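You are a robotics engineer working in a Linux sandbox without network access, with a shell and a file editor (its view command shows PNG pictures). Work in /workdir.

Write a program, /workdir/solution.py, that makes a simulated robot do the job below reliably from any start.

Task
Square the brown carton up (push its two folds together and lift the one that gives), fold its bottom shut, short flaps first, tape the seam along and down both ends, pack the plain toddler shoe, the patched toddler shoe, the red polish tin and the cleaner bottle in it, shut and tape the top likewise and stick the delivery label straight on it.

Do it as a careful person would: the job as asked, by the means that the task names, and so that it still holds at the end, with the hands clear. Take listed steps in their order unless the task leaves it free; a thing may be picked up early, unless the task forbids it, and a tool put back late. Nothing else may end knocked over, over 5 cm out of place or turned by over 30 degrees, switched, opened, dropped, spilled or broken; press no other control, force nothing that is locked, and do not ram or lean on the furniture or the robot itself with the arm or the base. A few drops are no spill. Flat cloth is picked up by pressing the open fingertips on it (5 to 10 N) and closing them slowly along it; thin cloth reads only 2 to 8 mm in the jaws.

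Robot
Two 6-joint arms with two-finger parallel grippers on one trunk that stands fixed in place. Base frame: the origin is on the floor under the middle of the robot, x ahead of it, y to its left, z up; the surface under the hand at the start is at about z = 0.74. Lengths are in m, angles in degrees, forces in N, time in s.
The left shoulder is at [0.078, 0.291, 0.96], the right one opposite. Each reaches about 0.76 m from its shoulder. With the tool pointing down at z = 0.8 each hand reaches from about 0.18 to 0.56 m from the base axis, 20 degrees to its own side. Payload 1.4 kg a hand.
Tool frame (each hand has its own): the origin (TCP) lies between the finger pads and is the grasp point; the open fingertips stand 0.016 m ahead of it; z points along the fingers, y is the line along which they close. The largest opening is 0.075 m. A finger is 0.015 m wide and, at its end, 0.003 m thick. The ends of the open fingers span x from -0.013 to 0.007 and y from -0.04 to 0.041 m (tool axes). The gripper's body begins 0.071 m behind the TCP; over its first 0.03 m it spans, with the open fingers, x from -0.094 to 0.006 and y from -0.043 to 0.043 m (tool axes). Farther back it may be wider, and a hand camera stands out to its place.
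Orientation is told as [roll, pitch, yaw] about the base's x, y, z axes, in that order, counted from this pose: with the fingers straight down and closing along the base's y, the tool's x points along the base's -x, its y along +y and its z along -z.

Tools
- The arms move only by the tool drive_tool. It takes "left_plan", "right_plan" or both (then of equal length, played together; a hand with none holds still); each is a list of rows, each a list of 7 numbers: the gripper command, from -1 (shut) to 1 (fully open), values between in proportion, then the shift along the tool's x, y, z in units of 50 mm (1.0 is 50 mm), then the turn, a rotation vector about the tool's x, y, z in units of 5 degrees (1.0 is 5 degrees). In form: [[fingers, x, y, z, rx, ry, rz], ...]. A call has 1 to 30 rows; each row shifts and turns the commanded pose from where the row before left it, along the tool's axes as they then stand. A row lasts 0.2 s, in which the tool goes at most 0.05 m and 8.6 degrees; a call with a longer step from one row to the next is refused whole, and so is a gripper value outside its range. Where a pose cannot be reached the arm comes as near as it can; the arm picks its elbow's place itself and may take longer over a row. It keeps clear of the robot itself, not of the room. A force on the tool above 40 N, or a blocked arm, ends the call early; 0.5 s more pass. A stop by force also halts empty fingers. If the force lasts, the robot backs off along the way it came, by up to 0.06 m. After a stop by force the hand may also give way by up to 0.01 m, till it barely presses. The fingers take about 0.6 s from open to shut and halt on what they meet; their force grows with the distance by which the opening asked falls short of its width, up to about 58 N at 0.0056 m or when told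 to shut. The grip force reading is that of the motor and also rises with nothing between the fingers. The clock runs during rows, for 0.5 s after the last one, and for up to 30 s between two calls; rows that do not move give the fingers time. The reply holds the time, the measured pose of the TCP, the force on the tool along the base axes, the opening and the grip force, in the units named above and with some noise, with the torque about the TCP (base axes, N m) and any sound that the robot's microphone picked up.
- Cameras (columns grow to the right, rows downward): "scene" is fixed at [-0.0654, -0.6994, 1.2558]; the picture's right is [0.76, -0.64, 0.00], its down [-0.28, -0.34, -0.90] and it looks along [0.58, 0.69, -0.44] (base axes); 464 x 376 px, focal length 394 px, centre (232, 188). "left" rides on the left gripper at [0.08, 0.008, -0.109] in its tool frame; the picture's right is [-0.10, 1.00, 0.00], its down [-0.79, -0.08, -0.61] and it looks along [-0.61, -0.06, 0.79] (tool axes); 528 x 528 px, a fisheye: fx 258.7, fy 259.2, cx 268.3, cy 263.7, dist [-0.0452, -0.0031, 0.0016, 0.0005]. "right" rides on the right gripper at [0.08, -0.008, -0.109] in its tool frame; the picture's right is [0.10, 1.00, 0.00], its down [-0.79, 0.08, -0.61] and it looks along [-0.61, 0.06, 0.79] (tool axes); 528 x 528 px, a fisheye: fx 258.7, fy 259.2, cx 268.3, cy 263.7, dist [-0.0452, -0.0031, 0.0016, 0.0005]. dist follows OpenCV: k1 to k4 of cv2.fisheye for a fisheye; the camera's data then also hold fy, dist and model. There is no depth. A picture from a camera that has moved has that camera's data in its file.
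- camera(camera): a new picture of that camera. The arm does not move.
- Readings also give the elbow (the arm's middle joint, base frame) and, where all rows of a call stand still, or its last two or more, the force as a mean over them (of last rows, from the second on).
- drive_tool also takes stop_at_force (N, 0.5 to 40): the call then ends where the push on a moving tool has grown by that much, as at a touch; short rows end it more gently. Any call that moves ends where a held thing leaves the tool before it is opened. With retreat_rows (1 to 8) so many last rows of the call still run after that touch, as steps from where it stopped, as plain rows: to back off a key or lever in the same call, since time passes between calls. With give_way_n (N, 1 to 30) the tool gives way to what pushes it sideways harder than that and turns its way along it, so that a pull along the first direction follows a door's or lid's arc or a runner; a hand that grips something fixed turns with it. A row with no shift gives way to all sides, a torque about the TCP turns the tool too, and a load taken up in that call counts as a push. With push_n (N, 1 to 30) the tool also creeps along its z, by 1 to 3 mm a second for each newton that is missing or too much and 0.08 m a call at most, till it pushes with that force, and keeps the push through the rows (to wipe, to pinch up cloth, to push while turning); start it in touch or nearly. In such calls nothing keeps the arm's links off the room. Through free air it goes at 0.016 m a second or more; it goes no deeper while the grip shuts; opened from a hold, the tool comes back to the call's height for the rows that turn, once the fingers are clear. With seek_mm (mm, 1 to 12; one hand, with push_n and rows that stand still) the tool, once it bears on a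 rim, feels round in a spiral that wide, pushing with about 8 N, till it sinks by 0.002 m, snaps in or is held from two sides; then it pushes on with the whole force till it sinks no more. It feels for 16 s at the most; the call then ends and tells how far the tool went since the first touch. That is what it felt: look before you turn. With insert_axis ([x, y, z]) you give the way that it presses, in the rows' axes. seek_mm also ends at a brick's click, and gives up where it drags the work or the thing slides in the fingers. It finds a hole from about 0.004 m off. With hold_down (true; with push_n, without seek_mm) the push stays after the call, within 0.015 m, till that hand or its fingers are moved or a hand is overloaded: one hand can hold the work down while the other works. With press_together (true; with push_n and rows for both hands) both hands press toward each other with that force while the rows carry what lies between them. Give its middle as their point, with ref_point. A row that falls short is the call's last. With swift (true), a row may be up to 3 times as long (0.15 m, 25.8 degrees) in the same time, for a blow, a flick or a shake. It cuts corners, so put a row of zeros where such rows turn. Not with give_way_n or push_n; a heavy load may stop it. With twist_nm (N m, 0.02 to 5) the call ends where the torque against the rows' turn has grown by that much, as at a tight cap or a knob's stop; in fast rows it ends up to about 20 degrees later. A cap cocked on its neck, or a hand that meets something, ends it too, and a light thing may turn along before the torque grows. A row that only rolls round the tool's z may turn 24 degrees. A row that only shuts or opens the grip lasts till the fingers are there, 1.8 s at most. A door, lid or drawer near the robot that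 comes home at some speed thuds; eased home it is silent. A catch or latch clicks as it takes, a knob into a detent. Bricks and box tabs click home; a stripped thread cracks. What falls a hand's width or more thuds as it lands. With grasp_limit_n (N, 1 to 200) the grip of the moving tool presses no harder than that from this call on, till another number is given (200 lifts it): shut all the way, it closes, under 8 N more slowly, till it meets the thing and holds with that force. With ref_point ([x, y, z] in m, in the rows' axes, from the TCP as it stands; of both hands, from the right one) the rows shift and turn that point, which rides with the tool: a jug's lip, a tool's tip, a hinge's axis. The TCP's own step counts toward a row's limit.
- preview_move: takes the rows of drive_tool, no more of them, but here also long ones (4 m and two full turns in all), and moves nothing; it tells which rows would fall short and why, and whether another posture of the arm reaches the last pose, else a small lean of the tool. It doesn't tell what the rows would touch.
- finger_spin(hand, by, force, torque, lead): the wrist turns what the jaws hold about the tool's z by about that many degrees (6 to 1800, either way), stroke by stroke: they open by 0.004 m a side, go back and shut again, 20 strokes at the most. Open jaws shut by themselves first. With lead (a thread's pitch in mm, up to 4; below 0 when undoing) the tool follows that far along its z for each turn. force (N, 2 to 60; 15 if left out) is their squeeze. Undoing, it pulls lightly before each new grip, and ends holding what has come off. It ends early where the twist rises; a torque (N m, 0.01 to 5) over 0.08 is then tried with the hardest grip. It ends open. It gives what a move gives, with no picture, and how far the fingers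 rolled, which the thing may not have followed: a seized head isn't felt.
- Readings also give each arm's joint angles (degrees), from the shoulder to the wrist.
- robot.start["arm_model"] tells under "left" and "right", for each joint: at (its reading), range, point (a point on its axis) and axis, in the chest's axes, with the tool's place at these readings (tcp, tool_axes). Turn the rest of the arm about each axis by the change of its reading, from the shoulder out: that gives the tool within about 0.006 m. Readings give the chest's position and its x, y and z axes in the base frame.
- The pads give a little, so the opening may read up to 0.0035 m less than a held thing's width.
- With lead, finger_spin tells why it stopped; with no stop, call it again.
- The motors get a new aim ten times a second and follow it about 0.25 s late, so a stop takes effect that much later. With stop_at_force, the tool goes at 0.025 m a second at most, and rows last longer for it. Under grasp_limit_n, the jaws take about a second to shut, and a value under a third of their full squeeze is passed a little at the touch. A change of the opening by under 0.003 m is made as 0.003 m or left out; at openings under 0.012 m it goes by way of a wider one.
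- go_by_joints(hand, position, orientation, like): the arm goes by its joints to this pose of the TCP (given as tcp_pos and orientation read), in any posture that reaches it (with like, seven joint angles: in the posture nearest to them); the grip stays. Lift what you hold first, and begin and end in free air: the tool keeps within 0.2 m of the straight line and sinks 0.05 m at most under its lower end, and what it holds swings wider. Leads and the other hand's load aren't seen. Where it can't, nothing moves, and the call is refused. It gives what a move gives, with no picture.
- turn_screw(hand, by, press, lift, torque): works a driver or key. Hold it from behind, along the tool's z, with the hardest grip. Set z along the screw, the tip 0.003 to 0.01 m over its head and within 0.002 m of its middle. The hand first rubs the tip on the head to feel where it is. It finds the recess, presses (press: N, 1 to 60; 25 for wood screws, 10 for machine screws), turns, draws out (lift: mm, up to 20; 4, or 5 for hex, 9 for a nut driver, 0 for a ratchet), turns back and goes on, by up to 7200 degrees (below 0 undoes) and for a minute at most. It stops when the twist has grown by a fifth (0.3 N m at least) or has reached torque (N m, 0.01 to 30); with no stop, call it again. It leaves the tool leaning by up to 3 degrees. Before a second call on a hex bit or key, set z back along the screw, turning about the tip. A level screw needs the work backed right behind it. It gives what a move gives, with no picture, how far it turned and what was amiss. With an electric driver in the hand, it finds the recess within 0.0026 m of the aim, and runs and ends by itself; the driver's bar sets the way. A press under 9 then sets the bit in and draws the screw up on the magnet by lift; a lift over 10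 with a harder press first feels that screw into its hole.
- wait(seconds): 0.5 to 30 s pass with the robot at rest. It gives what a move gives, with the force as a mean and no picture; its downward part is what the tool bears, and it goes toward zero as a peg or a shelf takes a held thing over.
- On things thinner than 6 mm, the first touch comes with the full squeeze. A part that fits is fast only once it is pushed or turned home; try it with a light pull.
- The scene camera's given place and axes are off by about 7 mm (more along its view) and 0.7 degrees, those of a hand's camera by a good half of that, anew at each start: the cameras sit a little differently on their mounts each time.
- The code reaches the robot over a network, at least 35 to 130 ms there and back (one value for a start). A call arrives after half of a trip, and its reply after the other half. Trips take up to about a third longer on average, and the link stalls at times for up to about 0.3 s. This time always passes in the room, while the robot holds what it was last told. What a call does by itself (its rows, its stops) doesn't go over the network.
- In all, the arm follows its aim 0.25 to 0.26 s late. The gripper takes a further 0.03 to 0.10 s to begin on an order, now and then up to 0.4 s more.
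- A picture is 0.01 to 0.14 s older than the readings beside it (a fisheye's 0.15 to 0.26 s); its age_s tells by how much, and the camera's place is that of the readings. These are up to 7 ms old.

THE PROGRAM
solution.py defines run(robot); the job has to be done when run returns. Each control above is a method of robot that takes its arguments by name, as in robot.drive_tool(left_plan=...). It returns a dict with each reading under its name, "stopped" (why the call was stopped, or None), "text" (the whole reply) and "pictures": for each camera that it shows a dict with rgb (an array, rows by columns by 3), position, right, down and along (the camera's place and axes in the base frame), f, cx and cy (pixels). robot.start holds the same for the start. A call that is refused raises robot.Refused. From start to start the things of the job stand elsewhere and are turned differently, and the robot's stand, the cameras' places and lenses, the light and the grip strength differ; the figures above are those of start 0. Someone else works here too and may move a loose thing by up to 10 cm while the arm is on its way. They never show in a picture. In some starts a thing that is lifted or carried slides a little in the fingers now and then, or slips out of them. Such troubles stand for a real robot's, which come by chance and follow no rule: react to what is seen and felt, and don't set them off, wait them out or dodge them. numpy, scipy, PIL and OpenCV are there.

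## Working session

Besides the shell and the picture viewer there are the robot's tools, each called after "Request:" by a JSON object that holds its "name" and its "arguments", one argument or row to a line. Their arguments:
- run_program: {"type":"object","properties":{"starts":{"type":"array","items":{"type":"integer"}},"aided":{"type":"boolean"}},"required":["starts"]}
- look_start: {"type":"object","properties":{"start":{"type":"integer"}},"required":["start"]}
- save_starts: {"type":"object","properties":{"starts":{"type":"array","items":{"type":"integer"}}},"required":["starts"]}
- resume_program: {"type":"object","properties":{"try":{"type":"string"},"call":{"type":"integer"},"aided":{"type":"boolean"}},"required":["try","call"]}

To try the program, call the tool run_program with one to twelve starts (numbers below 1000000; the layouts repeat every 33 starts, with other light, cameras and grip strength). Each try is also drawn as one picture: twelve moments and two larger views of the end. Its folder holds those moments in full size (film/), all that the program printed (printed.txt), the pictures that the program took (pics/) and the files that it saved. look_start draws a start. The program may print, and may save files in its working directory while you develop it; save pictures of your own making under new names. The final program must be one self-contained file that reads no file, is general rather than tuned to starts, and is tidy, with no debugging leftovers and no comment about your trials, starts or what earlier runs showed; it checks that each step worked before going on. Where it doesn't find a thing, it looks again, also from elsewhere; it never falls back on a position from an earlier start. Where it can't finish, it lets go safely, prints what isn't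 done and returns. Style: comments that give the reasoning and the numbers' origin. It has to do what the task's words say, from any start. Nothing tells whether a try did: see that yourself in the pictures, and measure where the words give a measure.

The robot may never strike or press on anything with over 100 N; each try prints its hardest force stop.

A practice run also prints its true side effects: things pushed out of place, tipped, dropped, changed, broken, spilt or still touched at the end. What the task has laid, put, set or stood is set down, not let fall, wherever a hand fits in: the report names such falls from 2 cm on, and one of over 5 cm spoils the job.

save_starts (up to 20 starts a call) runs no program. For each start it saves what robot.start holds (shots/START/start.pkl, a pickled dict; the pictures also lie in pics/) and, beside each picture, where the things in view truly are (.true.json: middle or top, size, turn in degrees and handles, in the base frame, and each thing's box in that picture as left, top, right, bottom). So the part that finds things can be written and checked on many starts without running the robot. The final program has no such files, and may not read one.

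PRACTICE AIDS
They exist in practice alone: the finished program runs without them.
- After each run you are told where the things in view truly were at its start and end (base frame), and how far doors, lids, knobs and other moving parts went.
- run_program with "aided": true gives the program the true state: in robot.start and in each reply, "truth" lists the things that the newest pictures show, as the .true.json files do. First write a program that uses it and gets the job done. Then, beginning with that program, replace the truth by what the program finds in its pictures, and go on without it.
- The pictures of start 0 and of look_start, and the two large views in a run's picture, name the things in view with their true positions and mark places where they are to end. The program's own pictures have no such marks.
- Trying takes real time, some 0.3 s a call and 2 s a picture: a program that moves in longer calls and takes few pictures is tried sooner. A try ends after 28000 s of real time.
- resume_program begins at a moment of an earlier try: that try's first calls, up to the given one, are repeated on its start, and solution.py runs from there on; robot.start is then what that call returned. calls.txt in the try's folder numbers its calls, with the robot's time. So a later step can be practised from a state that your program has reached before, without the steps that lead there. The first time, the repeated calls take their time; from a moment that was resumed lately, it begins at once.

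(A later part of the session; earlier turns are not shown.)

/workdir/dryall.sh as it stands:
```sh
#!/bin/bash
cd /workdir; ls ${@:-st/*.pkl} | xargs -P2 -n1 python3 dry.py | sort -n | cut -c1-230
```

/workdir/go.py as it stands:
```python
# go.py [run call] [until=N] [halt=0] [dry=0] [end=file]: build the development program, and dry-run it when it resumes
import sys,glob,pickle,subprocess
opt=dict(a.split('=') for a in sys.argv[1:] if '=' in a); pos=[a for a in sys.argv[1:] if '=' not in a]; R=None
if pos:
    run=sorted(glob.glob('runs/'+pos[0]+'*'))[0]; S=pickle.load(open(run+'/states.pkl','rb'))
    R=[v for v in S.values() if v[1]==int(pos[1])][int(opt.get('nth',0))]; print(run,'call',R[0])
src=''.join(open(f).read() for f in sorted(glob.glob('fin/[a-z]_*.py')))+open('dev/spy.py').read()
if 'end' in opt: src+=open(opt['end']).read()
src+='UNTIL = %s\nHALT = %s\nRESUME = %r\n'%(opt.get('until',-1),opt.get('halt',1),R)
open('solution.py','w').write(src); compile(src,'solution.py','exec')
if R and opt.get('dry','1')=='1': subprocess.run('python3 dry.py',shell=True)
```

```bash
cd /workdir && cat fin/j_seal.py fin/k_job.py
```

```text
def on_flap(hinge, inward, r, angle, radius, gap, corner, push):
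    """The hand with axes r and a fingertip's corner on the outer face of a flap that is folded in by an angle."""
    c, s = cs(angle)
    out = UP * s - inward * c
    return tipped(hinge + radius * (UP * c + inward * s) + (0.004 + gap) * out, r, corner).pressing(-push * out)


def flap_angle(rig, hand, corner, hinge, inward):
    """The angle of the flap under the fingertip."""
    arm = rig.pose(hand).at(corner) - hinge
    return math.degrees(math.atan2(arm @ inward, arm[2])) + 3


def spread_long(scene):
    """Bends both long flaps out by 12 degrees, of which a few stay: leaning in by 3, one bars the short flaps."""
    rig, carton = scene.rig, scene.carton
    box = carton.frame()

    def finger(h, how, out, up=0.0, push=0.0):
        tip = vec(0, -SIDE[h] * (SHORT - 0.003 + out), carton.height() - 0.016 + up)
        return (box @ tipped(tip, rot(vec(1, 0, 0), how[0]) @ leaning(180, how[1]))).pressing(-push * SIDE[h] * box.r[:, 1])

    how = {h: best(itertools.product((0, -12), (0, 15, 30, 45, 55)),
                   lambda k: margin(h, finger(h, k, -0.025, 0.035), finger(h, k, 0.02)) / 6, "reach the long flaps") for h in HANDS}
    rig.fingers(left=0, right=0)
    rig.approach(**{h: finger(h, how[h], -0.025, 0.035) for h in HANDS})
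    rig.settle(*HANDS)
    rig.move(speed=0.03, rest=5, **{h: [finger(h, how[h], -0.025), finger(h, how[h], 0), finger(h, how[h], 0.02, 0, 2)] for h in HANDS})
    watch("spread")  # dev
    rig.move(speed=0.05, **{h: [finger(h, how[h], -0.02), finger(h, how[h], -0.025, 0.035)] for h in HANDS})
    rig.park("left")
    scene.locate_carton("right")


def fold_short(scene, spot):
    """Both short flaps at once, so that the pushes cancel. They spring back by 60 degrees, so they are taken to 150."""
    shift(scene, spot, slack=0.04)  # farther off, the left hand would have to twist against the near long flap
    if scene.jammed or scene.carton.lower == SHUT:  # standing the carton up has left a flap leaning in
        spread_long(scene)
    rig, carton, scene.jammed = scene.rig, scene.carton, False
    box = carton.frame()
    inward = {h: -SIDE[h] * box.r[:, 0] for h in HANDS}
    hinge = {h: box.at((LONG * SIDE[h], -0.008, carton.below + WALL - 0.004)) for h in HANDS}

    def finger(h, skew, angle, push=0.0):
        # The ramp of the fingers bears down on the flap's edge: a level push would shear the carton flat.
        lean = np.interp(angle, (0, 15, 30, 60, 90, 120, 135, 150, 165), (12, 14, 18, 27, 30, 27, 23, 17, 8))
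        ahead = np.interp(angle, (30, 60, 90, 150), (40, 33, 24, 18))
        along = -(UP * cs(ahead)[0] + box.r[:, 1] * cs(ahead)[1]) * cs(lean)[0] + inward[h] * cs(lean)[1]
        corner = RAMP_END + (EDGE_END - RAMP_END) * np.interp(angle, (100, 125), (0, 1))
        return on_flap(hinge[h], inward[h], tool_axes(along, -inward[h]) @ rot_z(skew), angle, np.interp(angle, (90, 120), (0.064, 0.058)),
                       np.interp(angle, (0, 15, 30), (0.01, 0.006, 0)), corner, push)

    def fold(*steps, speed=0.03):
        rig.move(speed=speed, rest=2, **{h: [finger(h, skew[h], *step) for step in steps] for h in HANDS})
        angles = [flap_angle(rig, h, EDGE_END, hinge[h], inward[h]) for h in HANDS]
        watch(np.round(angles))  # dev
        return np.mean(angles)

    skew = {h: best((0, 10, 20, 30, -10), lambda k: 0.3 + margin(h, *(finger(h, k, a) for a in (0, 60, 90, 150))) / 16, "reach the short flaps")
            for h in HANDS}
    rig.fingers(left=0, right=0)
    rig.approach(**{h: finger(h, skew[h], 0).shifted(-0.03 * inward[h] + 0.01 * UP) for h in HANDS})
    rig.settle(*HANDS)
    for steps in (((0, 0), (15, 0), (30, 1)), ((45, 2),), ((60, 3),), ((75, 3), (90, 3)), ((105, 3), (120, 3)), ((135, 3), (145, 3))):
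        aim, reached = steps[-1][0], fold(*steps)
        if reached < aim - 20:
            scene.jammed = True
            rig.move(speed=0.05, **{h: finger(h, skew[h], min(reached, 90)).shifted(0.02 * UP - 0.02 * inward[h]) for h in HANDS})
            raise Trouble("the short flaps jam")
    while reached < 147.5 and aim < 160:
        aim += np.clip(149 - reached, 2, 6)
        reached = fold((aim, 3))
    rig.wait(15)  # the creases creep, which is worth another 10 degrees
    fold(*((angle,) for angle in (135, 120, 105, 90, 70)), speed=0.06)
    rig.move(speed=0.06, **{h: finger(h, skew[h], 45).shifted(0.065 * UP - 0.05 * inward[h]) for h in HANDS})
    scene.set_carton(carton.topped(HALF_SHUT))
    rig.park("left")
    scene.locate_carton("right")
    if reached < 140:
        raise Trouble("the short flaps have not gone in")


def holding(box, top, up=0.0, push=0.0):
    """The open left hand across the seam, a finger on each long flap."""
    return (box @ tipped(vec(0.015, 0, top + up), leaning(180, 48), EDGE_END)).pressing(-push * UP)


def holds_flaps(scene):
    return scene.hold is not None and np.linalg.norm(scene.rig.goal["left"].p - holding(scene.hold, scene.carton.height()).p) < 0.025


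def free_flaps(scene):
    """The left hand rises off long flaps that have no tape on them. They spring back by 37 degrees, and take more room."""
    shut, scene.untaped, scene.hold = scene.carton, False, None
    scene.set_carton(shut.topped(SPRUNG))
    scene.outcomes = [shut]
    scene.rig.move(speed=0.04, left=scene.rig.pose("left").shifted(0.075 * UP))


def fold_long(scene):
    """Folds both long flaps down and leaves the left hand holding them, for they would spring back by 45 degrees.

    The two pushes lie in one line and the right hand is open, with two points on its flap: else the carton spins.
    """
    if holds_flaps(scene):
        return
    if scene.carton.upper == HALF_SHUT:
        shift(scene, SEALING, slack=0.04)
    rig, carton, scene.hold = scene.rig, scene.carton.topped(HALF_SHUT), None
    scene.set_carton(carton)
    scene.outcomes = [carton.topped(SPRUNG)]
    box, top = carton.frame(), carton.below + WALL + 0.002
    s, f = box.r[:, 0], box.r[:, 1]
    axes = {"left": box.r @ rot(vec(1, 0, 0), 12) @ leaning(180, 56), "right": box.r @ leaning(-90, 46)}
    corner = {"left": EDGE_END, "right": RAMP_END}

    def hinge(h, angle):
        return box.at((np.interp(angle, (60, 90), (0, 0.015 if h == "left" else -0.03)), -SHORT * SIDE[h], top - 0.002))

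    def finger(h, angle, push=0.0, gap=0.0):
        return on_flap(hinge(h, angle), f * SIDE[h], axes[h], angle, 0.064, np.interp(angle, (0, 30, 90), (0.004, 0.001, -0.002)) + gap, corner[h], push)

    log("   long margins", {h: [round(margin(h, finger(h, a))) for a in (0, 45, 90)] for h in HANDS})
    rig.fingers(left=0, right=0.07)
    rig.approach(**{h: finger(h, 0, gap=0.03) for h in HANDS})
    rig.move(speed=0.08, **{h: finger(h, 0, gap=0.012) for h in HANDS})
    rig.settle(*HANDS)
    rig.move(speed=0.03, **{h: [finger(h, 0), finger(h, 4, 2)] for h in HANDS})
    # A fingertip that sinks has less lever, and pushes the carton away: each is led by what it lags behind its path.
    lead = {h: np.zeros(3) for h in HANDS}
    for angle, push, keep_lead in ((10, 4, 1), (16, 6, 1), (22, 6, 1), (28, 6, 1), (35, 6, 1), (43, 6, 1), (52, 6, 0.9), (63, 6, 0.7), (76, 6, 0.5), (90, 7, 0)):
        rig.move(speed=0.03, rest=1, **{h: finger(h, angle, push).shifted(keep_lead * lead[h]) for h in HANDS})
        for h in HANDS:
            lag = finger(h, angle).at(corner[h]) - rig.pose(h).at(corner[h])
            lead[h] = np.clip(keep_lead * lead[h] + 0.9 * lag, -0.025, 0.025)
        angles = [flap_angle(rig, h, corner[h], hinge(h, 90), f * SIDE[h]) for h in HANDS]
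        log("   angles", angle, np.round(angles), *(np.round(1000 * lead[h] @ box.r) for h in HANDS), tips(box, **corner))
    if max(abs(angle - 88) for angle in angles) > 11:
        raise Trouble("the long flaps have not gone down")
    rig.grip["right"] = -1.0
    rig.move(speed=0.04, right=finger("right", 90, 7).shifted(-0.03 * s))
    for share in (0, 0.33, 0.66, 1):  # one left finger stays on its flap while the other crosses the seam
        rig.grip["left"] = 0.062 * share / 0.0375 - 1
        rig.move(speed=0.05, left=holding(box, top, 0.003, 4).shifted(-0.031 * (1 - share) * f))
    rig.move(speed=0.04, rest=2, left=holding(box, top, 0, 16))
    rig.move(speed=0.06, right=finger("right", 90, gap=0.03).shifted(-0.04 * s))
    scene.set_carton(carton.topped(SHUT))
    scene.outcomes, scene.untaped = [], True
    if abs(box.local(scene.locate_carton("right").frame().p)[1]) > 0.02:
        raise Trouble("the carton has slid away under the holding hand")
    scene.hold = box


def check_gun(scene):
    """The gun's weight can pivot it between the pads. The red hub of its roll, right before the camera, tells.

    Returns the grip as it now is: each degree takes the roller 3.4 mm off the seam, and 12 mm off the tape misses it.
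    """
    picture = scene.look("right")
    picture.pose = GUN_WORK.pose @ scene.rig.arms["right"].mount
    view = View(picture, vec(0.09, 0.01, 0.04), 1, scene.on_table)

    def moved(x):
        return Pose(GUN_WORK.pose.p + (x[0], 0, 0), rot(vec(0, 1, 0), x[1])) @ Pose(-GUN_WORK.pose.p)

    def score(x):
        hub, ring = moved(x).at(HUB), moved(x).at(drum(0.125, 0.026, 0.052, (0.056,)))
        return view.score([([hub], counts(red=2, rest=-1)), ([ring], counts(red=-1))]) / max(view.score([([hub], counts(red=1, rest=1))]), 1)

    x = max((climb(score, (0, pivot), (0.004, 4), 4) for pivot in (-15, 0, 15, 30, 45)), key=lambda f: f[1])[0]
    keep("held gun", [picture], None, x)  # dev
    log("   gun in hand", x.round(4), "q%.2f" % score(x))
    x[1] -= np.clip(x[1], 0, 3.5)  # the fit reads up to that much on a gun that lies true
    grip = GUN_WORK._replace(pose=moved(x).inverse() @ GUN_WORK.pose)
    note_held(scene, "right", "gun", grip)
    if abs(x[0]) > 0.012 or abs(x[1]) > 6:
        raise Trouble("the gun has slipped in the fingers")
    return grip


def tape(scene):
    """One stroke of the gun: up the right end, along the seam, down the left end, and a tilt that cuts the tape.

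    The tape sticks under 4 N or more, with a rip for each 2 cm; the carton slides at a third of what holds it down.
    The corners are felt for: there the soft wrist lets the roller swing round the edge.
    """
    rig, box, top = scene.rig, scene.carton.frame(), scene.carton.height() - 0.0005
    grip = take(scene, "right", "gun", lambda at: best([GUN_WORK], lambda g: grip_ease(scene, "right", "gun", at, g), "grip the gun"))
    if not holds_flaps(scene):
        raise Trouble("the left hand has had to let the flaps go")
    s, end, lead = box.r[:, 0], OUTSIDE[0] + ROLLER_RADIUS, 0.0

    def gun(along, up, slope, ahead=0.0, down=0.0):
        """The roller's place from the top's middle, the handle's slope over the way ahead, and the push."""
        nose, back = -(s * cs(slope)[0] + UP * cs(slope)[1]), UP * cs(slope)[0] - s * cs(slope)[1]
        frame = tipped(box.at((along, lead, top + up)), np.column_stack([nose, back, cross(nose, back)]), ROLLER)
        return (frame @ grip.pose).pressing(ahead * s - down * UP)

    def roll(*steps):
        nonlocal lead
        rig.move(speed=0.025, spin=15, rest=1, right=[gun(*step) for step in steps])
        at = box.local((rig.pose("right") @ grip.pose.inverse()).at(ROLLER)) - top * UP
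        log("   R", np.round(np.multiply(steps[-1][:2], 1000)).astype(int).tolist(), steps[-1][2:], "->", np.round(1000 * at).astype(int).tolist(), dict(collections.Counter(rig.heard)), true_gun(box) if steps[-1][3:] in ((7,), (1, 9), (1, 8), (-7,)) else "")
        lead = np.clip(lead - 0.4 * np.clip(at[1], -0.004, 0.004), -0.008, 0.008)  # gently back on to the seam
        return at[0], at[2]

    def rips():
        """The strip's length so far, in rips; a snap ends it."""
        return list(itertools.takewhile(lambda sound: sound != "snap", rig.heard)).count("rip")

    def aside(up, push=0.0):
        """The shut left fingers on the far flap, beside the gun's track: they keep the carton from sliding."""
        return (box @ tipped(vec(0.06, -0.06, top + up), leaning(135, 64) @ rot_z(-30), EDGE_END)).pressing(-push * UP)

    rig.travel("right", gun(-end - 0.035, -0.05, 102), speed=0.15)
    rig.settle("right")
    grip = check_gun(scene)
    rig.move(left=holding(scene.hold, top, 0, 25))
    rig.heard.clear()
    near, up = roll((-end, -0.05, 102), (-end, -0.05, 102, 2.5))
    if max(abs(near + end), abs(roll((near, -0.05, 102, 7))[0] + end)) > 0.016:
        raise Trouble("the carton does not stand firm against the roller")
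    roll((near, -0.024, 102, 7, -1))
    if not rips():
        roll((near - 0.03, -0.024, 102))
        raise Trouble("the tape does not stick")
    for rise in np.arange(-0.018, 0.03, 0.005):
        along, lid = roll((near, rise, 102, 5.5, -1))
        if along > near + 0.018:
            break
    near_leg = rips()
    along, lid = roll((near + 0.02, lid, 100, 0.5, 8), (near + 0.03, lid, 97, 1, 9), (near + 0.045, lid, 92, 1, 9))
    log(true_box(box))
    # The roller keeps the flaps shut now, and the left hand gets out of its way.
    rig.move(speed=0.06, left=[holding(scene.hold, top, 0, 6), holding(scene.hold, top, 0.025)])
    scene.hold = None
    rig.fingers(left=0)
    rig.move(speed=0.06, left=[aside(0.025), aside(0), aside(0, 24)])
    far = near + 2 * end
    along, lid = roll((-0.05, lid, 78, 1, 9), (0.03, lid, 62, 1, 9), (far - 0.045, lid, 48, 1, 8))
    for beyond in np.arange(-0.035, 0.04, 0.005):
        along, up = roll((far + beyond, lid, 45, 1, 7))
        if up < lid - 0.006:
            break
    seam, high = rips() - near_leg, lid - 0.02
    # The flaps end 5 mm short of the wall. A push into that notch would make the roller climb back.
    for _ in range(3):
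        high -= 0.006
        if roll((along, high, 37))[1] < lid - 0.02:
            break
    far, up = roll((along, high, 36, -2.5))
    far, up = roll((far, high, 35, -3))
    # This leg is to be 5 cm long, like the first; the roller lags as much at its end as at its start.
    low = lid - 0.059 - (roll((far, high, 35, -7))[1] - high)
    roll((far, low, 35, -7, 1))
    whole = min(near_leg, rips() - near_leg - seam) >= 2 and seam >= 10
    roll((far, low, 42, -5), (far, low, 54, -5))  # the blade meets the tape at 50 degrees
    roll((far, low, 50), (far + 0.037, low + 0.005, 50))
    log("   tape", near_leg, seam, dict(collections.Counter(rig.heard)), whole, true_box(box))
    rig.move(speed=0.06, left=[aside(0), aside(0.03)])
    rig.park("left")
    if not whole:
        raise Trouble("the strip of tape is not whole")
    scene.untaped = False


def label_axes(pitch, skew, side):
    """In the label's frame: jaws above and below it, pointing along it and down by `pitch`, the camera to one side."""
    return rot(vec(0, 1, 0), pitch) @ rot_z(skew) @ tool_axes(vec(1, 0, 0), vec(0, side, 0))


def see_label(scene, frame):
    """How the label lies in the plane of a frame, as seen by the right camera; None where it isn't there."""
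    def model(x):
        return placed_looks(LABEL.looks, frame @ Pose((x[0], x[1], -FEEDER_TOP), rot_z(x[2])))

    pictures = []
    for picture in itertools.islice(scene.views("right", frame.p, 0.24, 72), 3):
        pictures.append(picture)
        x, agrees = fit(pictures, model, (0, 0, 0), (0.012, 0.012, 8), scene.on_table)
        keep("held label", pictures, frame, x)  # dev
        log("   see label", x.round(3), "q%.2f" % agrees)
        if agrees > LABEL.sure:
            return Pose((x[0], x[1], 0), rot_z(x[2]))
    return None


def label_place(scene):
    """Amid the near top flap, as the instruction card shows it."""
    return scene.carton.frame() @ Pose((0, 0.043, scene.carton.height()), rot_z(180))


def stick_label(scene):
    """The left hand draws the label by its free end and lays it on the near flap; the right one presses it on."""
    rig = scene.rig
    end = vec(-0.039, 0, 0)  # the fingertips' place on the label, 18 mm in from its end
    laying = ((-0.036, 0.1, 15), (-0.032, 0.06, 14), (-0.034, 0.04, 14), (-0.038, 0.025, 16), (-0.039, 0.015, 22))

    def drawing(pitch, skew, side):
        pinch = tipped(end + FEEDER_TOP * UP, label_axes(pitch, skew, side))
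        return [feeder @ pinch.shifted(vec(x, 0, z)) for x, z in ((-0.033, 0.06), (-0.033, 0), (0, 0), (-0.015, 0.005), (-0.03, 0.03), (-0.04, 0.08))]

    def laid(at, option, steps=laying):
        return [at @ tipped(vec(x, 0, up), label_axes(pitch, *option[1:])) for x, up, pitch in steps]

    def presser(x, y, up=0.0, push=0.0):
        return (goal @ tipped(vec(x, y, up), leaning(132, 36), EDGE_END)).pressing(-push * UP)

    rig.park("left")
    scene.locate_carton("right")
    rig.park("right")
    feeder = scene.locate("label", "left")
    rig.fingers(left=0.024, right=0)
    for _ in range(4):
        # The label is stiff: jaws that slope by over 30 degrees would lever it against the feeder.
        how = best(itertools.product((22, 30), (0, -10, 10, -20, 20, -30, 30, 45, -45), (1, -1)),
                   lambda k: min(rig.ease("left", drawing(*k), 0.024, "label"), margin("left", *laid(label_place(scene), k)) / 8), "reach the label")
        way = drawing(*how)
        rig.travel("left", way[0])  # from lower down the label is seen too much edge on
        if np.linalg.norm(scene.locate("label", "left", [scene.look("left")]).p - feeder.p) < 0.015:
            break
        feeder = scene.locate("label", "left")
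    else:
        raise Trouble("the label's feeder does not stay in one place")
    rig.move(speed=0.06, left=way[1])
    rig.settle("left")
    rig.move(speed=0.04, left=way[2])
    rig.settle("left")
    rig.fingers(rows=6, left=0)
    rig.move(speed=0.04, left=way[3:])
    in_hand = tipped(end, label_axes(-13, *how[1:])).inverse()  # it droops
    rig.load["left"] = Load(placed(in_hand, block_balls(Pose((0, 0, 0)), (0.057, 0.038, 0.015))))
    rig.travel("left", laid(label_place(scene), how)[0], speed=0.15)
    rig.move(speed=0.05, left=laid(label_place(scene), how)[1])
    rig.settle("left")
    rig.load["left"] = NO_LOAD
    slipped = see_label(scene, rig.pose("left") @ in_hand)
    if slipped is None:
        raise Trouble("the label is not in the fingers")
    goal = label_place(scene)
    rig.move(speed=0.03, rest=2, left=laid(goal @ slipped.inverse(), how)[1:])
    rig.travel("right", presser(0.045, 0, 0.03))
    rig.move(speed=0.04, right=[presser(0.045, 0), presser(0.045, 0, 0, 6), presser(0.02, 0, 0, 6)])
    rig.fingers(left=0.016)
    rig.move(speed=0.04, left=laid(goal @ slipped.inverse(), how, ((-0.07, 0.015, 22), (-0.12, 0.04, 22))))
    rig.move(speed=0.05, right=[presser(0.02, 0), presser(0.02, 0, 0.02)])
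    rig.park("left")
    for x, y in itertools.product((0.045, 0.0, -0.025, -0.047), (0, 0.027, -0.027)):  # dabs: a stroke would drag the carton along
        rig.move(speed=0.06, right=[presser(x, y, 0.02), presser(x, y), presser(x, y, 0, 6), presser(x, y), presser(x, y, 0.02)])


def check_label(scene):
    lies = see_label(scene, label_place(scene))
    log("   label", peek("label", label_place(scene)))
    if lies is None or abs(heading(lies.r[:, 0])) > 8:
        raise Trouble("the label does not lie straight on the carton")


def put_gun_back(scene):
    def away():  # at its handle or at its roll; 5 cm and 30 degrees are allowed
        ends = cuboid((0, 0.125), (0,), (0,))
        return np.linalg.norm(scene.at("gun").at(ends) - scene.home.at(ends), axis=1).max() > 0.029

    if scene.home is None:
        return
    right_gun(scene)
    if away():
        scene.rig.park("left")
        carry(scene, "right", "gun", list(places_near(scene.home, 0.01, 0.01, (0, -5, 5))))
        scene.locate("gun", "right")
        if away():
            raise Trouble("the gun does not lie where it was found")


# Each step: what it does, the function and its further arguments, and how many steps to go back if it fails.
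STEPS = (("look round", (Scene.survey,), 0),
         ("put the tape gun aside", (put_gun_aside,), 0),
         ("put the goods aside", (put_goods_aside,), 0),
         ("slide the flat carton into reach", (slide_flat,), 0),
         ("square the carton up", (square_up,), 1),
         ("stand it bottom up", (stand_up, FIRST_STAND), 0),
         ("fold the short bottom flaps", (fold_short, FIRST_STAND), 0),
         ("bring it between the hands", (shift, SEALING), 0),
         ("have the tape gun ready", (put_gun_aside,), 0),
         ("fold the long bottom flaps", (fold_long,), 0),
         ("tape the bottom", (tape,), 2),
         ("put the tape gun aside again", (put_gun_aside,), 0),
         ("tip the carton over", (tip_over,), 0),
         ("stand it upright", (stand_up, PACKING), 0),
         *((f"pack the {name}", (pack, name), 0) for name in GOODS),
         ("bring the carton between the hands", (shift, SEALING), 0),
         ("fold the short top flaps", (fold_short, SEALING), 0),
         ("set it straight again", (shift, SEALING), 0),
         ("have the tape gun ready again", (put_gun_aside,), 0),
         ("fold the long top flaps", (fold_long,), 0),
         ("tape the top", (tape,), 2),
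         ("put the tape gun down", (put_gun_down,), 0),
         ("stick the label on", (stick_label,), 0),
         ("see that the label lies straight", (check_label,), 0),
         ("put the tape gun back", (put_gun_back,), 0),
         ("take the hands away", (lambda scene: scene.rig.park(*HANDS),), 0))


def let_go(scene):
    """After a setback: draws the hands back, puts down what they still hold, and parks them.

    A hand that holds flaps down stays, unless the gun has fallen: getting that back takes room.
    """
    rig = scene.rig

    def loosen(h):
        if scene.held[h]:
            name, grip = scene.held[h]
            rig.fingers(rows=5, force=grip.force, **{h: 0})
            if grip.widths[0] < rig.opening(h) < grip.widths[1]:
                return
            under = rig.pose(h) @ grip.pose.inverse()
            scene.put(name, (*under.p[:2], heading(under.r[:, 0])))  # it has fallen about there
            scene.dropped.add(name)
        release(scene, h, max(rig.opening(h) + 0.012, 0.02))

    def draw_back(h):
        if np.linalg.norm(rig.pose(h).p - PARKED[h].p) > 0.03:
            rig.move(speed=0.05, **{h: clear_of(rig.pose(h), 0.03)})

    def unload(h):
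        if scene.held[h]:
            name, grip = scene.held[h]
            set_down(scene, h, best(places_near(level(*scene.places[name]), 0.12, 0.02, (0, -20, 20)),
                                    lambda at: fits(scene, name, at, 0.01) and grip_ease(scene, h, name, at, grip), f"put the {name} down"))

    def attempt(action, argument):
        with contextlib.suppress(Exception):  # each of these is worth doing even if the one before has failed
            action(argument)

    def free_hands():
        return ("right",) if holds_flaps(scene) else HANDS

    for hand in free_hands():
        attempt(loosen, hand)
    if scene.untaped and ("gun" in scene.dropped or not holds_flaps(scene)):
        attempt(free_flaps, scene)
    for action, hand in itertools.product((draw_back, unload, rig.park), free_hands()):
        attempt(action, hand)
    if scene.carton:
        attempt(scene.locate_carton, "right")


def run(robot):
    robot = spied(robot)  # dev
    scene, done, setbacks = Scene(Rig(robot)), 0, collections.Counter()
    done = resumed(scene)  # dev
    while done < len(STEPS):
        what, (step, *arguments), back = STEPS[done]
        if checkpoint(scene, done): return  # dev
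        try:
            step(scene, *arguments)
            done += 1
        except Exception as trouble:  # whatever it is, a refused call too: the hands have to let go safely
            print(f"Trying to {what}: {trouble}")
            if halted(scene, trouble): return  # dev
            setbacks[done] += 1
            if setbacks[done] > 5:
                scene.hold = None
                # The last two steps tidy up, and are still tried.
                following = max(done + 1, len(STEPS) - 2)
                print("Not done:", "; ".join(what for what, _, _ in STEPS[done:following]))
                done = following
            else:
                done -= back
            let_go(scene)
```

View /workdir/runs/136_start1008/film.png

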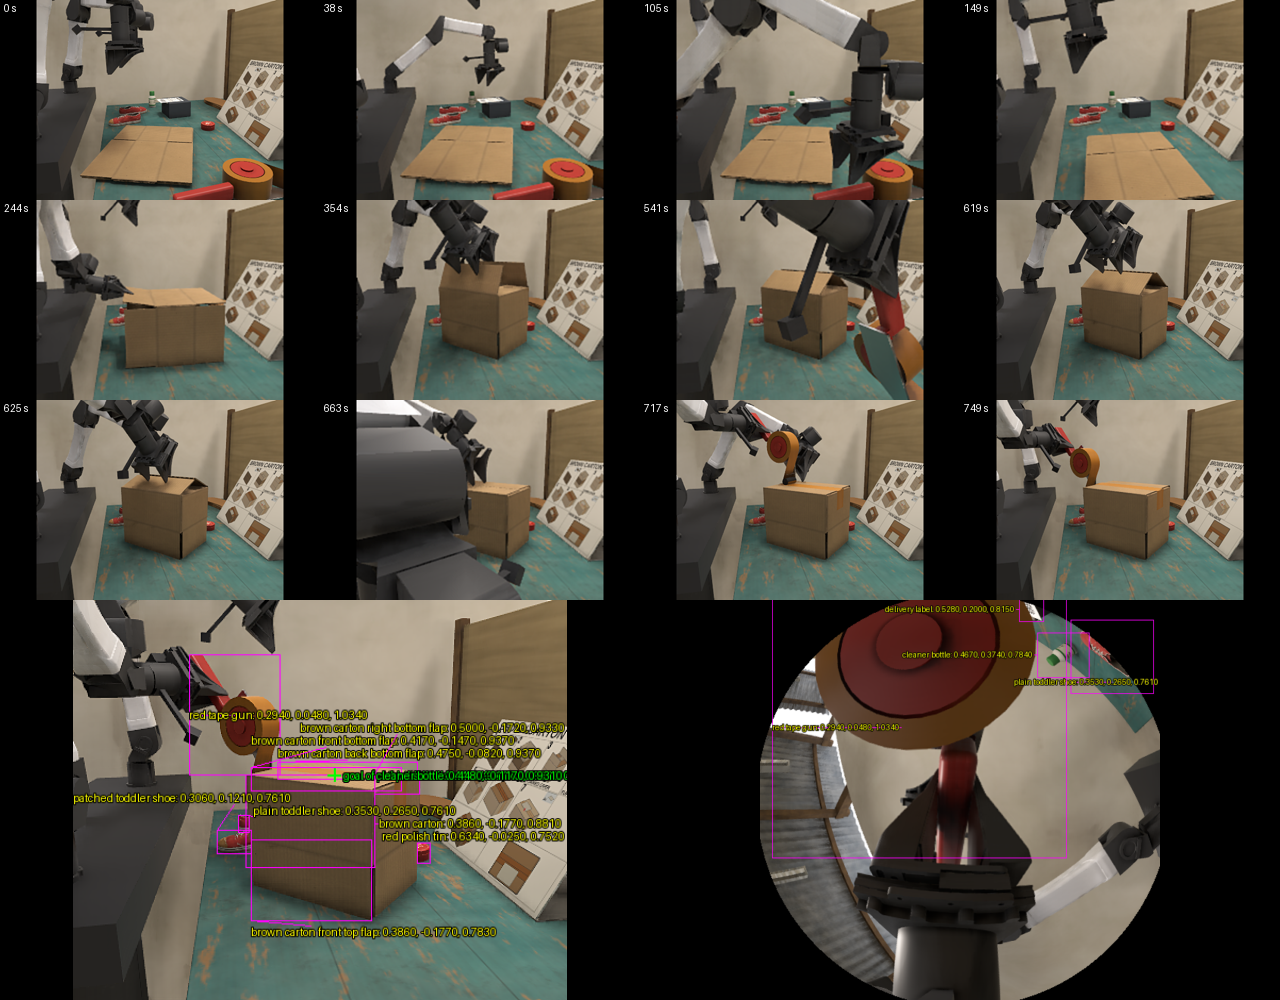

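```bash
cd /workdir && python3 go.py halt=0 && timeout 560 ./dryall.sh | cut -c1-150
```

```text
0 dry to step 23 21s over 23r:11.6 near {} 23:TROUBLE  the right hand cannot reach [0.254 0.091 0.862] | _command < _command < command < move < roll <
1 dry to step 28 21s over 23r:8.8 near {} 
2 dry to step 23 19s over 23r:11.7 near {} 23:TROUBLE  the right hand cannot reach [0.254 0.091 0.858] | _command < _command < command < move < roll <
3 dry to step 28 23s over 4r:2.3 23r:9.3 near {} 
4 dry to step 28 28s over 4r:1.2 23r:8.8 near {} 
5 dry to step 23 27s over 23r:12.1 near {} 23:TROUBLE  the right hand cannot reach [0.254 0.09  0.873] | _command < _command < command < move < roll <
6 dry to step 28 20s over 23r:9.2 near {} 
7 dry to step 28 23s over 23r:9.3 near {} 
8 dry to step 28 21s over 23r:7.3 near {} 
9 dry to step 23 19s over 4r:0.1 23r:10.8 near {} 23:TROUBLE  the right hand cannot reach [0.28  0.061 0.888] | _command < _command < command < move <
10 dry to step 28 21s over 23r:7.2 near {} 
11 dry to step 28 23s over 23r:7.1 near {} 16:carry the tin  0.4
12 dry to step 11 13s over  near {} 11:TROUBLE  the right hand finds no free way to [ 0.354 -0.691  0.809] | travel < set_down < put_gun_down < put_gu
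13 dry to step 28 24s over 23r:9.8 near {} 
14 dry to step 28 22s over 4r:0.1 23r:8.6 near {} 
15 dry to step 23 21s over 23r:10.5 near {} 23:TROUBLE  the right hand cannot reach [0.281 0.085 0.868] | _command < _command < command < move < roll 
16 dry to step 28 20s over 23r:10.2 near {} 
17 dry to step 23 18s over 23r:12.4 near {} 23:TROUBLE  the right hand cannot reach [0.253 0.092 0.868] | _command < _command < command < move < roll 
18 dry to step 23 18s over 23r:12.2 near {} 23:TROUBLE  the right hand cannot reach [0.255 0.09  0.857] | _command < _command < command < move < roll 
19 dry to step 23 31s over 23r:11 near {} 23:TROUBLE  the right hand cannot reach [0.28  0.061 0.888] | _command < _command < command < move < roll < 
21 dry to step 28 22s over 23r:10.3 near {} 
31 dry to step 23 21s over 23r:12.6 near {} 23:TROUBLE  the right hand cannot reach [0.254 0.091 0.858] | _command < _command < command < move < roll 
```

```bash
cd /workdir && cat fin/g_scene.py
```

```text
# Views for the first look round: the place looked at (x, y), from how far, how steeply down, swung by how much off
# the line from the shoulder, and rolled by how much. They cover the table, and differ enough in every joint to
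# tell the arms' errors apart.
SURVEY = {"left": [(0.35, 0.25, 0.34, 85, 25, -40), (0.5, 0.15, 0.28, 85, 50, -40), (0.6, 0.05, 0.34, 40, 50, 0),
                   (0.45, -0.1, 0.4, 40, 50, -40), (0.4, 0.1, 0.4, 40, -25, -40), (0.35, 0.1, 0.28, 85, -50, 0),
                   (0.55, -0.1, 0.34, 60, -50, 40), (0.55, 0.2, 0.34, 60, -50, 40), (0.56, 0.3, 0.3, 60, 25, 0)],
          "right": [(0.6, -0.05, 0.34, 40, 50, 0), (0.4, -0.55, 0.34, 40, 50, 0), (0.6, -0.55, 0.4, 40, 25, -40),
                    (0.5, -0.5, 0.28, 85, 50, -40), (0.35, -0.5, 0.4, 60, 25, 40), (0.45, -0.15, 0.28, 72, -25, 0),
                    (0.6, -0.35, 0.4, 40, -50, 40), (0.45, -0.4, 0.4, 40, -25, -40)]}
CELL = 0.005  # of the table's map


def view_pose(hand, target, distance, down, swing, roll=0.0):
    """The hand's pose whose camera has the target 14 degrees above its picture's middle, clear of the fingers."""
    out = rot_z(swing) @ unit((target - arm_base(hand)) * vec(1, 1, 0))
    ray = out * cs(down)[0] - UP * cs(down)[1]
    c, s = cs(down - 14 + 37.6)  # the camera looks 37.6 degrees off the fingers' line
    r = rot(ray, roll) @ tool_axes(out * c - UP * s, -out * s - UP * c)
    return Pose(target - distance * ray - r @ vec(0.08, 0.008 * SIDE[hand], -0.109), r)


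def wall_at(y):
    return Pose((0.5, y + 0.5, 1)), vec(2, 0.5, 1)


class Scene:
    """What the hands' cameras have found out about the table and the things on it."""

    def __init__(self, rig):
        self.rig, self.places, self.tint = rig, {}, {}
        self.shapes, self.dropped = dict(THINGS), set()  # how each thing lies, and which have fallen unseen
        self.carton = None  # once it is squared
        self.outcomes = []  # how else it may be if the present step fails
        self.free = np.ones(table_grid(CELL).shape[:2], bool)  # table without clutter
        self.edge, self.back = 0.0, MAP_X[1]  # the table's near edge, and the foot of the instruction card
        self.ends = MAP_Y  # the table's right and left end
        self.held = {h: None for h in HANDS}  # a thing's name and the grip on it
        self.home = self.rest = None  # where the gun was found, and where it lies meanwhile
        self.room = None  # that the work on the carton takes, as balls
        self.jammed = False  # whether a long flap has barred the short ones
        self.untaped = False  # whether the long flaps are down, but not yet taped
        self.hold = None  # where the carton was when the left hand took hold of them

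    def spot(self, x, y, turn, from_edge, from_end=0.0):
        """A work place. With no turn given it points at the left shoulder."""
        x, y = max(x, self.edge + from_edge), max(y, self.ends[0] + from_end)
        return level(x, y, heading(arm_base("left") - vec(x, y, 0)) if turn is None else turn)

    def on_table(self, points):
        cells = np.round((points[..., :2] - (MAP_X[0], MAP_Y[0])) / CELL).astype(int)
        inside = np.clip(cells, 0, np.array(self.free.shape) - 1)
        return self.free[inside[..., 0], inside[..., 1]] & np.all(cells == inside, axis=-1)

    def survey(self):
        rig, shots, arms = self.rig, [], []
        rig.blocks["unseen things"] = (Pose((0.5, 0, TABLE_Z)), vec(1, 1, 0.095))
        rig.blocks["wall"] = wall_at(0.41)  # it can be no nearer than the robot's stand lets it
        rig.blocks["unseen back"] = (Pose((0.9, 0, TABLE_Z)), vec(0.22, 1, 0.4))

        def shoot(hand):
            picture = rig.picture(hand)
            shots.append((hand, rig.joints(hand), picture))
            arms.append(np.vstack([rig.balls(h) for h in HANDS]))

        for h in HANDS:
            shoot(h)
        rig.park(*HANDS)
        for h in HANDS:
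            for x, y, *how in SURVEY[h]:
                with contextlib.suppress(Trouble):  # one view less does no harm
                    rig.travel(h, view_pose(h, vec(x, y, TABLE_Z), *how))
                    shoot(h)
            rig.park(h)
        self.tint = {h: table_tint([picture for hand, _, picture in shots if hand == h]) for h in HANDS}
        rig.arms = calibrate(shots, {h: rig.arms[h].mount for h in HANDS}, self.tint)
        pictures = [picture for _, _, picture in shots]
        for (h, _, picture), balls in zip(shots, arms):
            sort_colours(picture, self.tint[h], balls)
        self.map_table(pictures)
        del rig.blocks["unseen things"], rig.blocks["unseen back"]

    def map_table(self, pictures):
        """The table is where any picture shows its paint; what else stands on it is clutter to keep clear of."""
        grid, blocks = table_grid(CELL), self.rig.blocks
        x, y = grid[..., 0], grid[..., 1]
        bare = np.any([picture.sample(picture.colours["paint"].astype(np.uint8), grid)
                       * (np.linalg.norm(grid - picture.pose.p, axis=-1) < 0.75) for picture in pictures], axis=0)
        bare = ndimage.binary_opening(ndimage.binary_closing(bare, np.ones((4, 4))), np.ones((3, 3)))
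        columns = np.flatnonzero(bare.sum(axis=0) > 15)
        self.edge, self.ends = np.median(x[bare[:, columns].argmax(axis=0), 0]), y[0, columns[[0, -1]]]
        self.free = (x >= self.edge) & (x <= x[bare.sum(axis=1) > 30].max()) & (y >= self.ends[0]) & (y <= self.ends[1])
        clutter = self.free & ~bare
        blocks["wall"] = wall_at(max(self.ends[1] + 0.045, 0.41))  # it stands 6 cm from the table's left end

        def find(*names):
            for name in names:
                for block, half in bulk_blocks(THINGS[name], self.locate(name, "left" if names[0] == "label" else "right", pictures)):
                    # A thing also hides the table beside it, the more the higher it is.
                    clutter[np.all(abs(block.local(grid)[..., :2]) < half[:2] + 0.012 + 2 * half[2], axis=-1)] = False

        # The instruction card is the one wide thing behind the carton. It leans back by 30 degrees.
        find("gun", "carton")
        wide = ndimage.binary_opening(clutter & (abs(y + 0.17) < 0.3) & (x > self.edge + 0.3), np.ones((4, 30)))
        if wide.any():
            self.back = x[wide].min()
            low, high = np.percentile(y[wide & (x < self.back + 0.08)], (0, 100))
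            foot = Pose((self.back, (low + high) / 2, TABLE_Z), rot(vec(0, 1, 0), 29))
            blocks["instructions"] = (foot @ Pose((0.1, 0, 0.1)), vec(0.1, (high - low) / 2, 0.23))
            self.free &= (x < self.back) | (y < low) | (y > high)
            log("   card", self.back.round(3), round(low, 2), round(high, 2))
        find("label", *GOODS)
        # The patch is a tan cap on the toe.
        shoes, toe = [self.places[name] for name in GOODS[:2]], cuboid((0.054, 0.06, 0.066), (-0.006, 0, 0.006), (0.018,))
        shoes.sort(key=lambda at: sum(p.sample(np.float32(p.colours["brown"]), level(*at).at(toe)[None]).sum() for p in pictures))
        for name, place in zip(GOODS, shoes):
            self.put(name, place)
        pieces, count = ndimage.label(ndimage.binary_opening(clutter & self.free, np.ones((7, 7))))
        for n in range(1, count + 1):
            middle, size, turn = cv2.minAreaRect(grid[pieces == n][:, :2].astype(np.float32))
            blocks[f"clutter {n}"] = (level(*middle, turn), vec(size[0] / 2 + 0.005, size[1] / 2 + 0.005, 0.11))
            log("   clutter", np.round(middle, 2), np.round(size, 2))
        self.free &= ~ndimage.binary_dilation(pieces > 0, iterations=2)
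        log("   edge", self.edge.round(3), "ends", self.ends)

    def look(self, hand):
        picture = self.rig.picture(hand)
        sort_colours(picture, self.tint[hand], np.vstack([self.rig.balls(h) for h in HANDS]))
        return picture

    def views(self, hand, target, distance, down):
        """Pictures of a place, one after the other, each from a new side."""
        rig, used = self.rig, []
        options = itertools.product((1, 1.2, 1.45, 1.7, 2.1), (0, -12, 12, -24, -34), (0, 25, -25, 50, -50))
        for farther, steeper, swing in sorted(options, key=lambda o: 60 * o[0] + abs(o[1]) + 0.4 * abs(o[2])):
            pose = view_pose(hand, target, distance * farther, down + steeper, swing)
            if margin(hand, pose) < 5 or any(np.linalg.norm(pose.p - p) < 0.1 for p in used):
                continue
            balls = rig.balls(hand, pose)
            if min(rig.room(balls), gap_between(balls, rig.balls(OTHER[hand]))) > 0.03:
                used.append(pose.p)
                try:
                    rig.travel(hand, pose)
                except Trouble:
                    continue
                yield self.look(hand)

    def put(self, name, place, shape=None):
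        self.places[name], self.shapes[name] = vec(place[0], place[1], wrap(place[2])), shape or THINGS[name]
        for i, block in enumerate(bulk_blocks(THINGS[name], self.at(name))):
            self.rig.blocks[f"{name} {i}"] = block

    def at(self, name):
        return level(*self.places[name]) @ self.shapes[name].lie

    def upright(self, name):
        return self.shapes[name].lie.r[2, 2] > 0.9

    def remove(self, name):
        """The thing has left the table, or is about to."""
        self.rig.blocks = {key: block for key, block in self.rig.blocks.items() if not key.startswith(name)}

    def search(self, name, pictures):
        """Looks for a thing in the pictures: first where it was, then all over. Notes its place if it is found."""
        others = [block for key, block in self.rig.blocks.items() if key.startswith(tuple(THINGS)) and not key.startswith(name)]

        def possible(at):  # the goods and the label lie on the carton's left; far right there is red clutter
            return (self.on_table(at) and (name in ("gun", "carton") or at[1] > (-0.5 if name in self.dropped else -0.3))
                    and all(np.any(abs(block.local(at)[:2]) > half[:2]) for block, half in others))

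        def fitted(shape, guess, **how):
            steps = vec(shape.spot[2] / 5, shape.spot[2] / 5, 10 * (len(shape.turns) > 1))
            place, agrees = fit(pictures, lambda x: placed_looks(shape.looks, level(*x) @ shape.lie), guess, steps, self.on_table,
                                hiding=shape.hiding, **how)
            return agrees * (not shape.hiding or possible((level(*place) @ shape.lie).at(ROLL))), place, shape

        def anywhere(shape):
            colour, patch, size = shape.spot[0], shape.lie.at(shape.spot[1]), shape.spot[2]
            seen = [at[:2] for at in spots(pictures, colour, patch[2], size) if possible(at)]
            guesses = [(*(at - (rot_z(turn) @ patch)[:2]), turn) for at in seen[:8] for turn in shape.turns]
            if shape.hiding:  # the patch may face away from the camera
                guesses += [self.places[name] + (0, 0, turn) for turn in (-20, 0, 20)]
            tries = [fitted(shape, guess, leeway=0.05, halvings=3) for guess in guesses]
            return fitted(shape, max(tries, key=lambda t: t[0])[1]) if tries else (0, None, shape)

        shape = THINGS[name] if self.upright(name) else self.shapes[name]
        if name in self.dropped:
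            agrees, place, shape = max(map(anywhere, FALLEN.get(name, [shape])), key=lambda t: t[0])
        else:
            agrees, place, _ = fitted(shape, self.places[name]) if name in self.places else (0, None, shape)
            if agrees < shape.sure or np.linalg.norm((place - self.places[name])[:2]) > 0.015:
                agrees, place, _ = max(anywhere(shape), (agrees, place, shape), key=lambda t: t[0])
        if len(pictures) < 6: keep(name, pictures, self.places.get(name), place)  # dev
        log("   search", name, compare(name, place), "q%.2f" % agrees, "" if shape.lie.r[2, 2] > 0.9 else shape.lie.r[2].round(1))
        if agrees >= shape.sure:
            self.put(name, place, shape)
            self.dropped.discard(name)
        return agrees >= shape.sure

    def locate(self, name, hand, pictures=()):
        """Finds a thing in the pictures, or else in new ones: of where it was, then of the whole table."""
        def more():
            if name in self.places:
                distance = 0.15 + 1.2 * THINGS[name].spot[2] + 0.12 * (name in self.dropped)
                yield from itertools.islice(self.views(hand, self.at(name).at(THINGS[name].spot[1]) * (1, 1, 0) + TABLE_Z * UP, distance, 68), 2)
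                self.dropped.add(name)  # it may have been knocked over
            if self.untaped:  # the left hand has to let the flaps go first
                return
            for h in (hand, OTHER[hand]):
                self.rig.park(OTHER[h])
                for x, y in ((0.4, 0.0), (0.6, 0.05), (0.55, 0.3 * SIDE[h]), (0.35, 0.3 * SIDE[h]), (0.45, 0.55 * SIDE[h])):
                    yield from itertools.islice(self.views(h, vec(x, y - 0.1 * (h == "right"), TABLE_Z), 0.32, 60), 1)

        if not (pictures and self.search(name, pictures)):
            pictures = []
            for picture in more():
                pictures.append(picture)
                if len(pictures) > (name in self.dropped) and self.search(name, pictures):  # it takes two to tell how it lies
                    break
            else:
                raise Trouble(f"the {name} is not to be seen")
            if len(pictures) > 2:
                self.rig.park(OTHER[hand])
        return self.at(name)

    def known(self, name, hand):
        """Where a thing lies; one that has fallen is looked for first."""
        return self.locate(name, hand) if name in self.dropped else self.at(name)

    def set_carton(self, carton):
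        self.remove("carton")
        self.carton, self.rig.blocks["carton"] = carton, carton.block()

    def carton_pictures(self, *hands):
        """Two pictures of the carton, low enough to show where it meets the table."""
        pictures = []
        for h in hands:
            pictures += itertools.islice(self.views(h, self.carton.block()[0].p - 0.03 * UP, 0.36, 45), 2 // len(hands))
        return pictures

    def fit_carton(self, pictures, carton, shear_step=0.0):
        x = (*carton.place, carton.shear)
        for steps in ((0.02, 0.02, 6, 0), (0.006, 0.006, 2, shear_step)):
            x, agrees = fit(pictures, lambda x: carton.at(x).looks(), x, steps, self.on_table, leeway=0.04, most=4, halvings=4)
        return carton.at(x), agrees

    def locate_carton(self, *hands, shear_step=0.0):
        """Fits the carton where it should be; failing that, from guesses all round and with new pictures."""
        pictures = self.carton_pictures(*hands)
        carton, agrees = max((self.fit_carton(pictures, c, shear_step) for c in (self.carton, *self.outcomes)), key=lambda f: f[1])
        for _ in range(2):
            if agrees < 0.8:
                guesses = itertools.product((-0.07, 0, 0.07), (-0.07, 0, 0.07), (-25, 0, 25))
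                carton, agrees = max((self.fit_carton(pictures, carton.at(carton.place + by), shear_step) for by in guesses), key=lambda f: f[1])
                self.set_carton(carton)
                pictures = self.carton_pictures(*hands)
                carton, agrees = self.fit_carton(pictures, carton, shear_step)
        self.set_carton(carton)
        keep("carton", pictures, carton, vec(*carton.place, carton.shear))  # dev
        log("   carton", compare("box", carton), "shear %.0f q%.2f" % (carton.shear, agrees))
        if agrees < 0.8:
            raise Trouble("the carton does not look as it should")
        self.outcomes = []
        return carton
```

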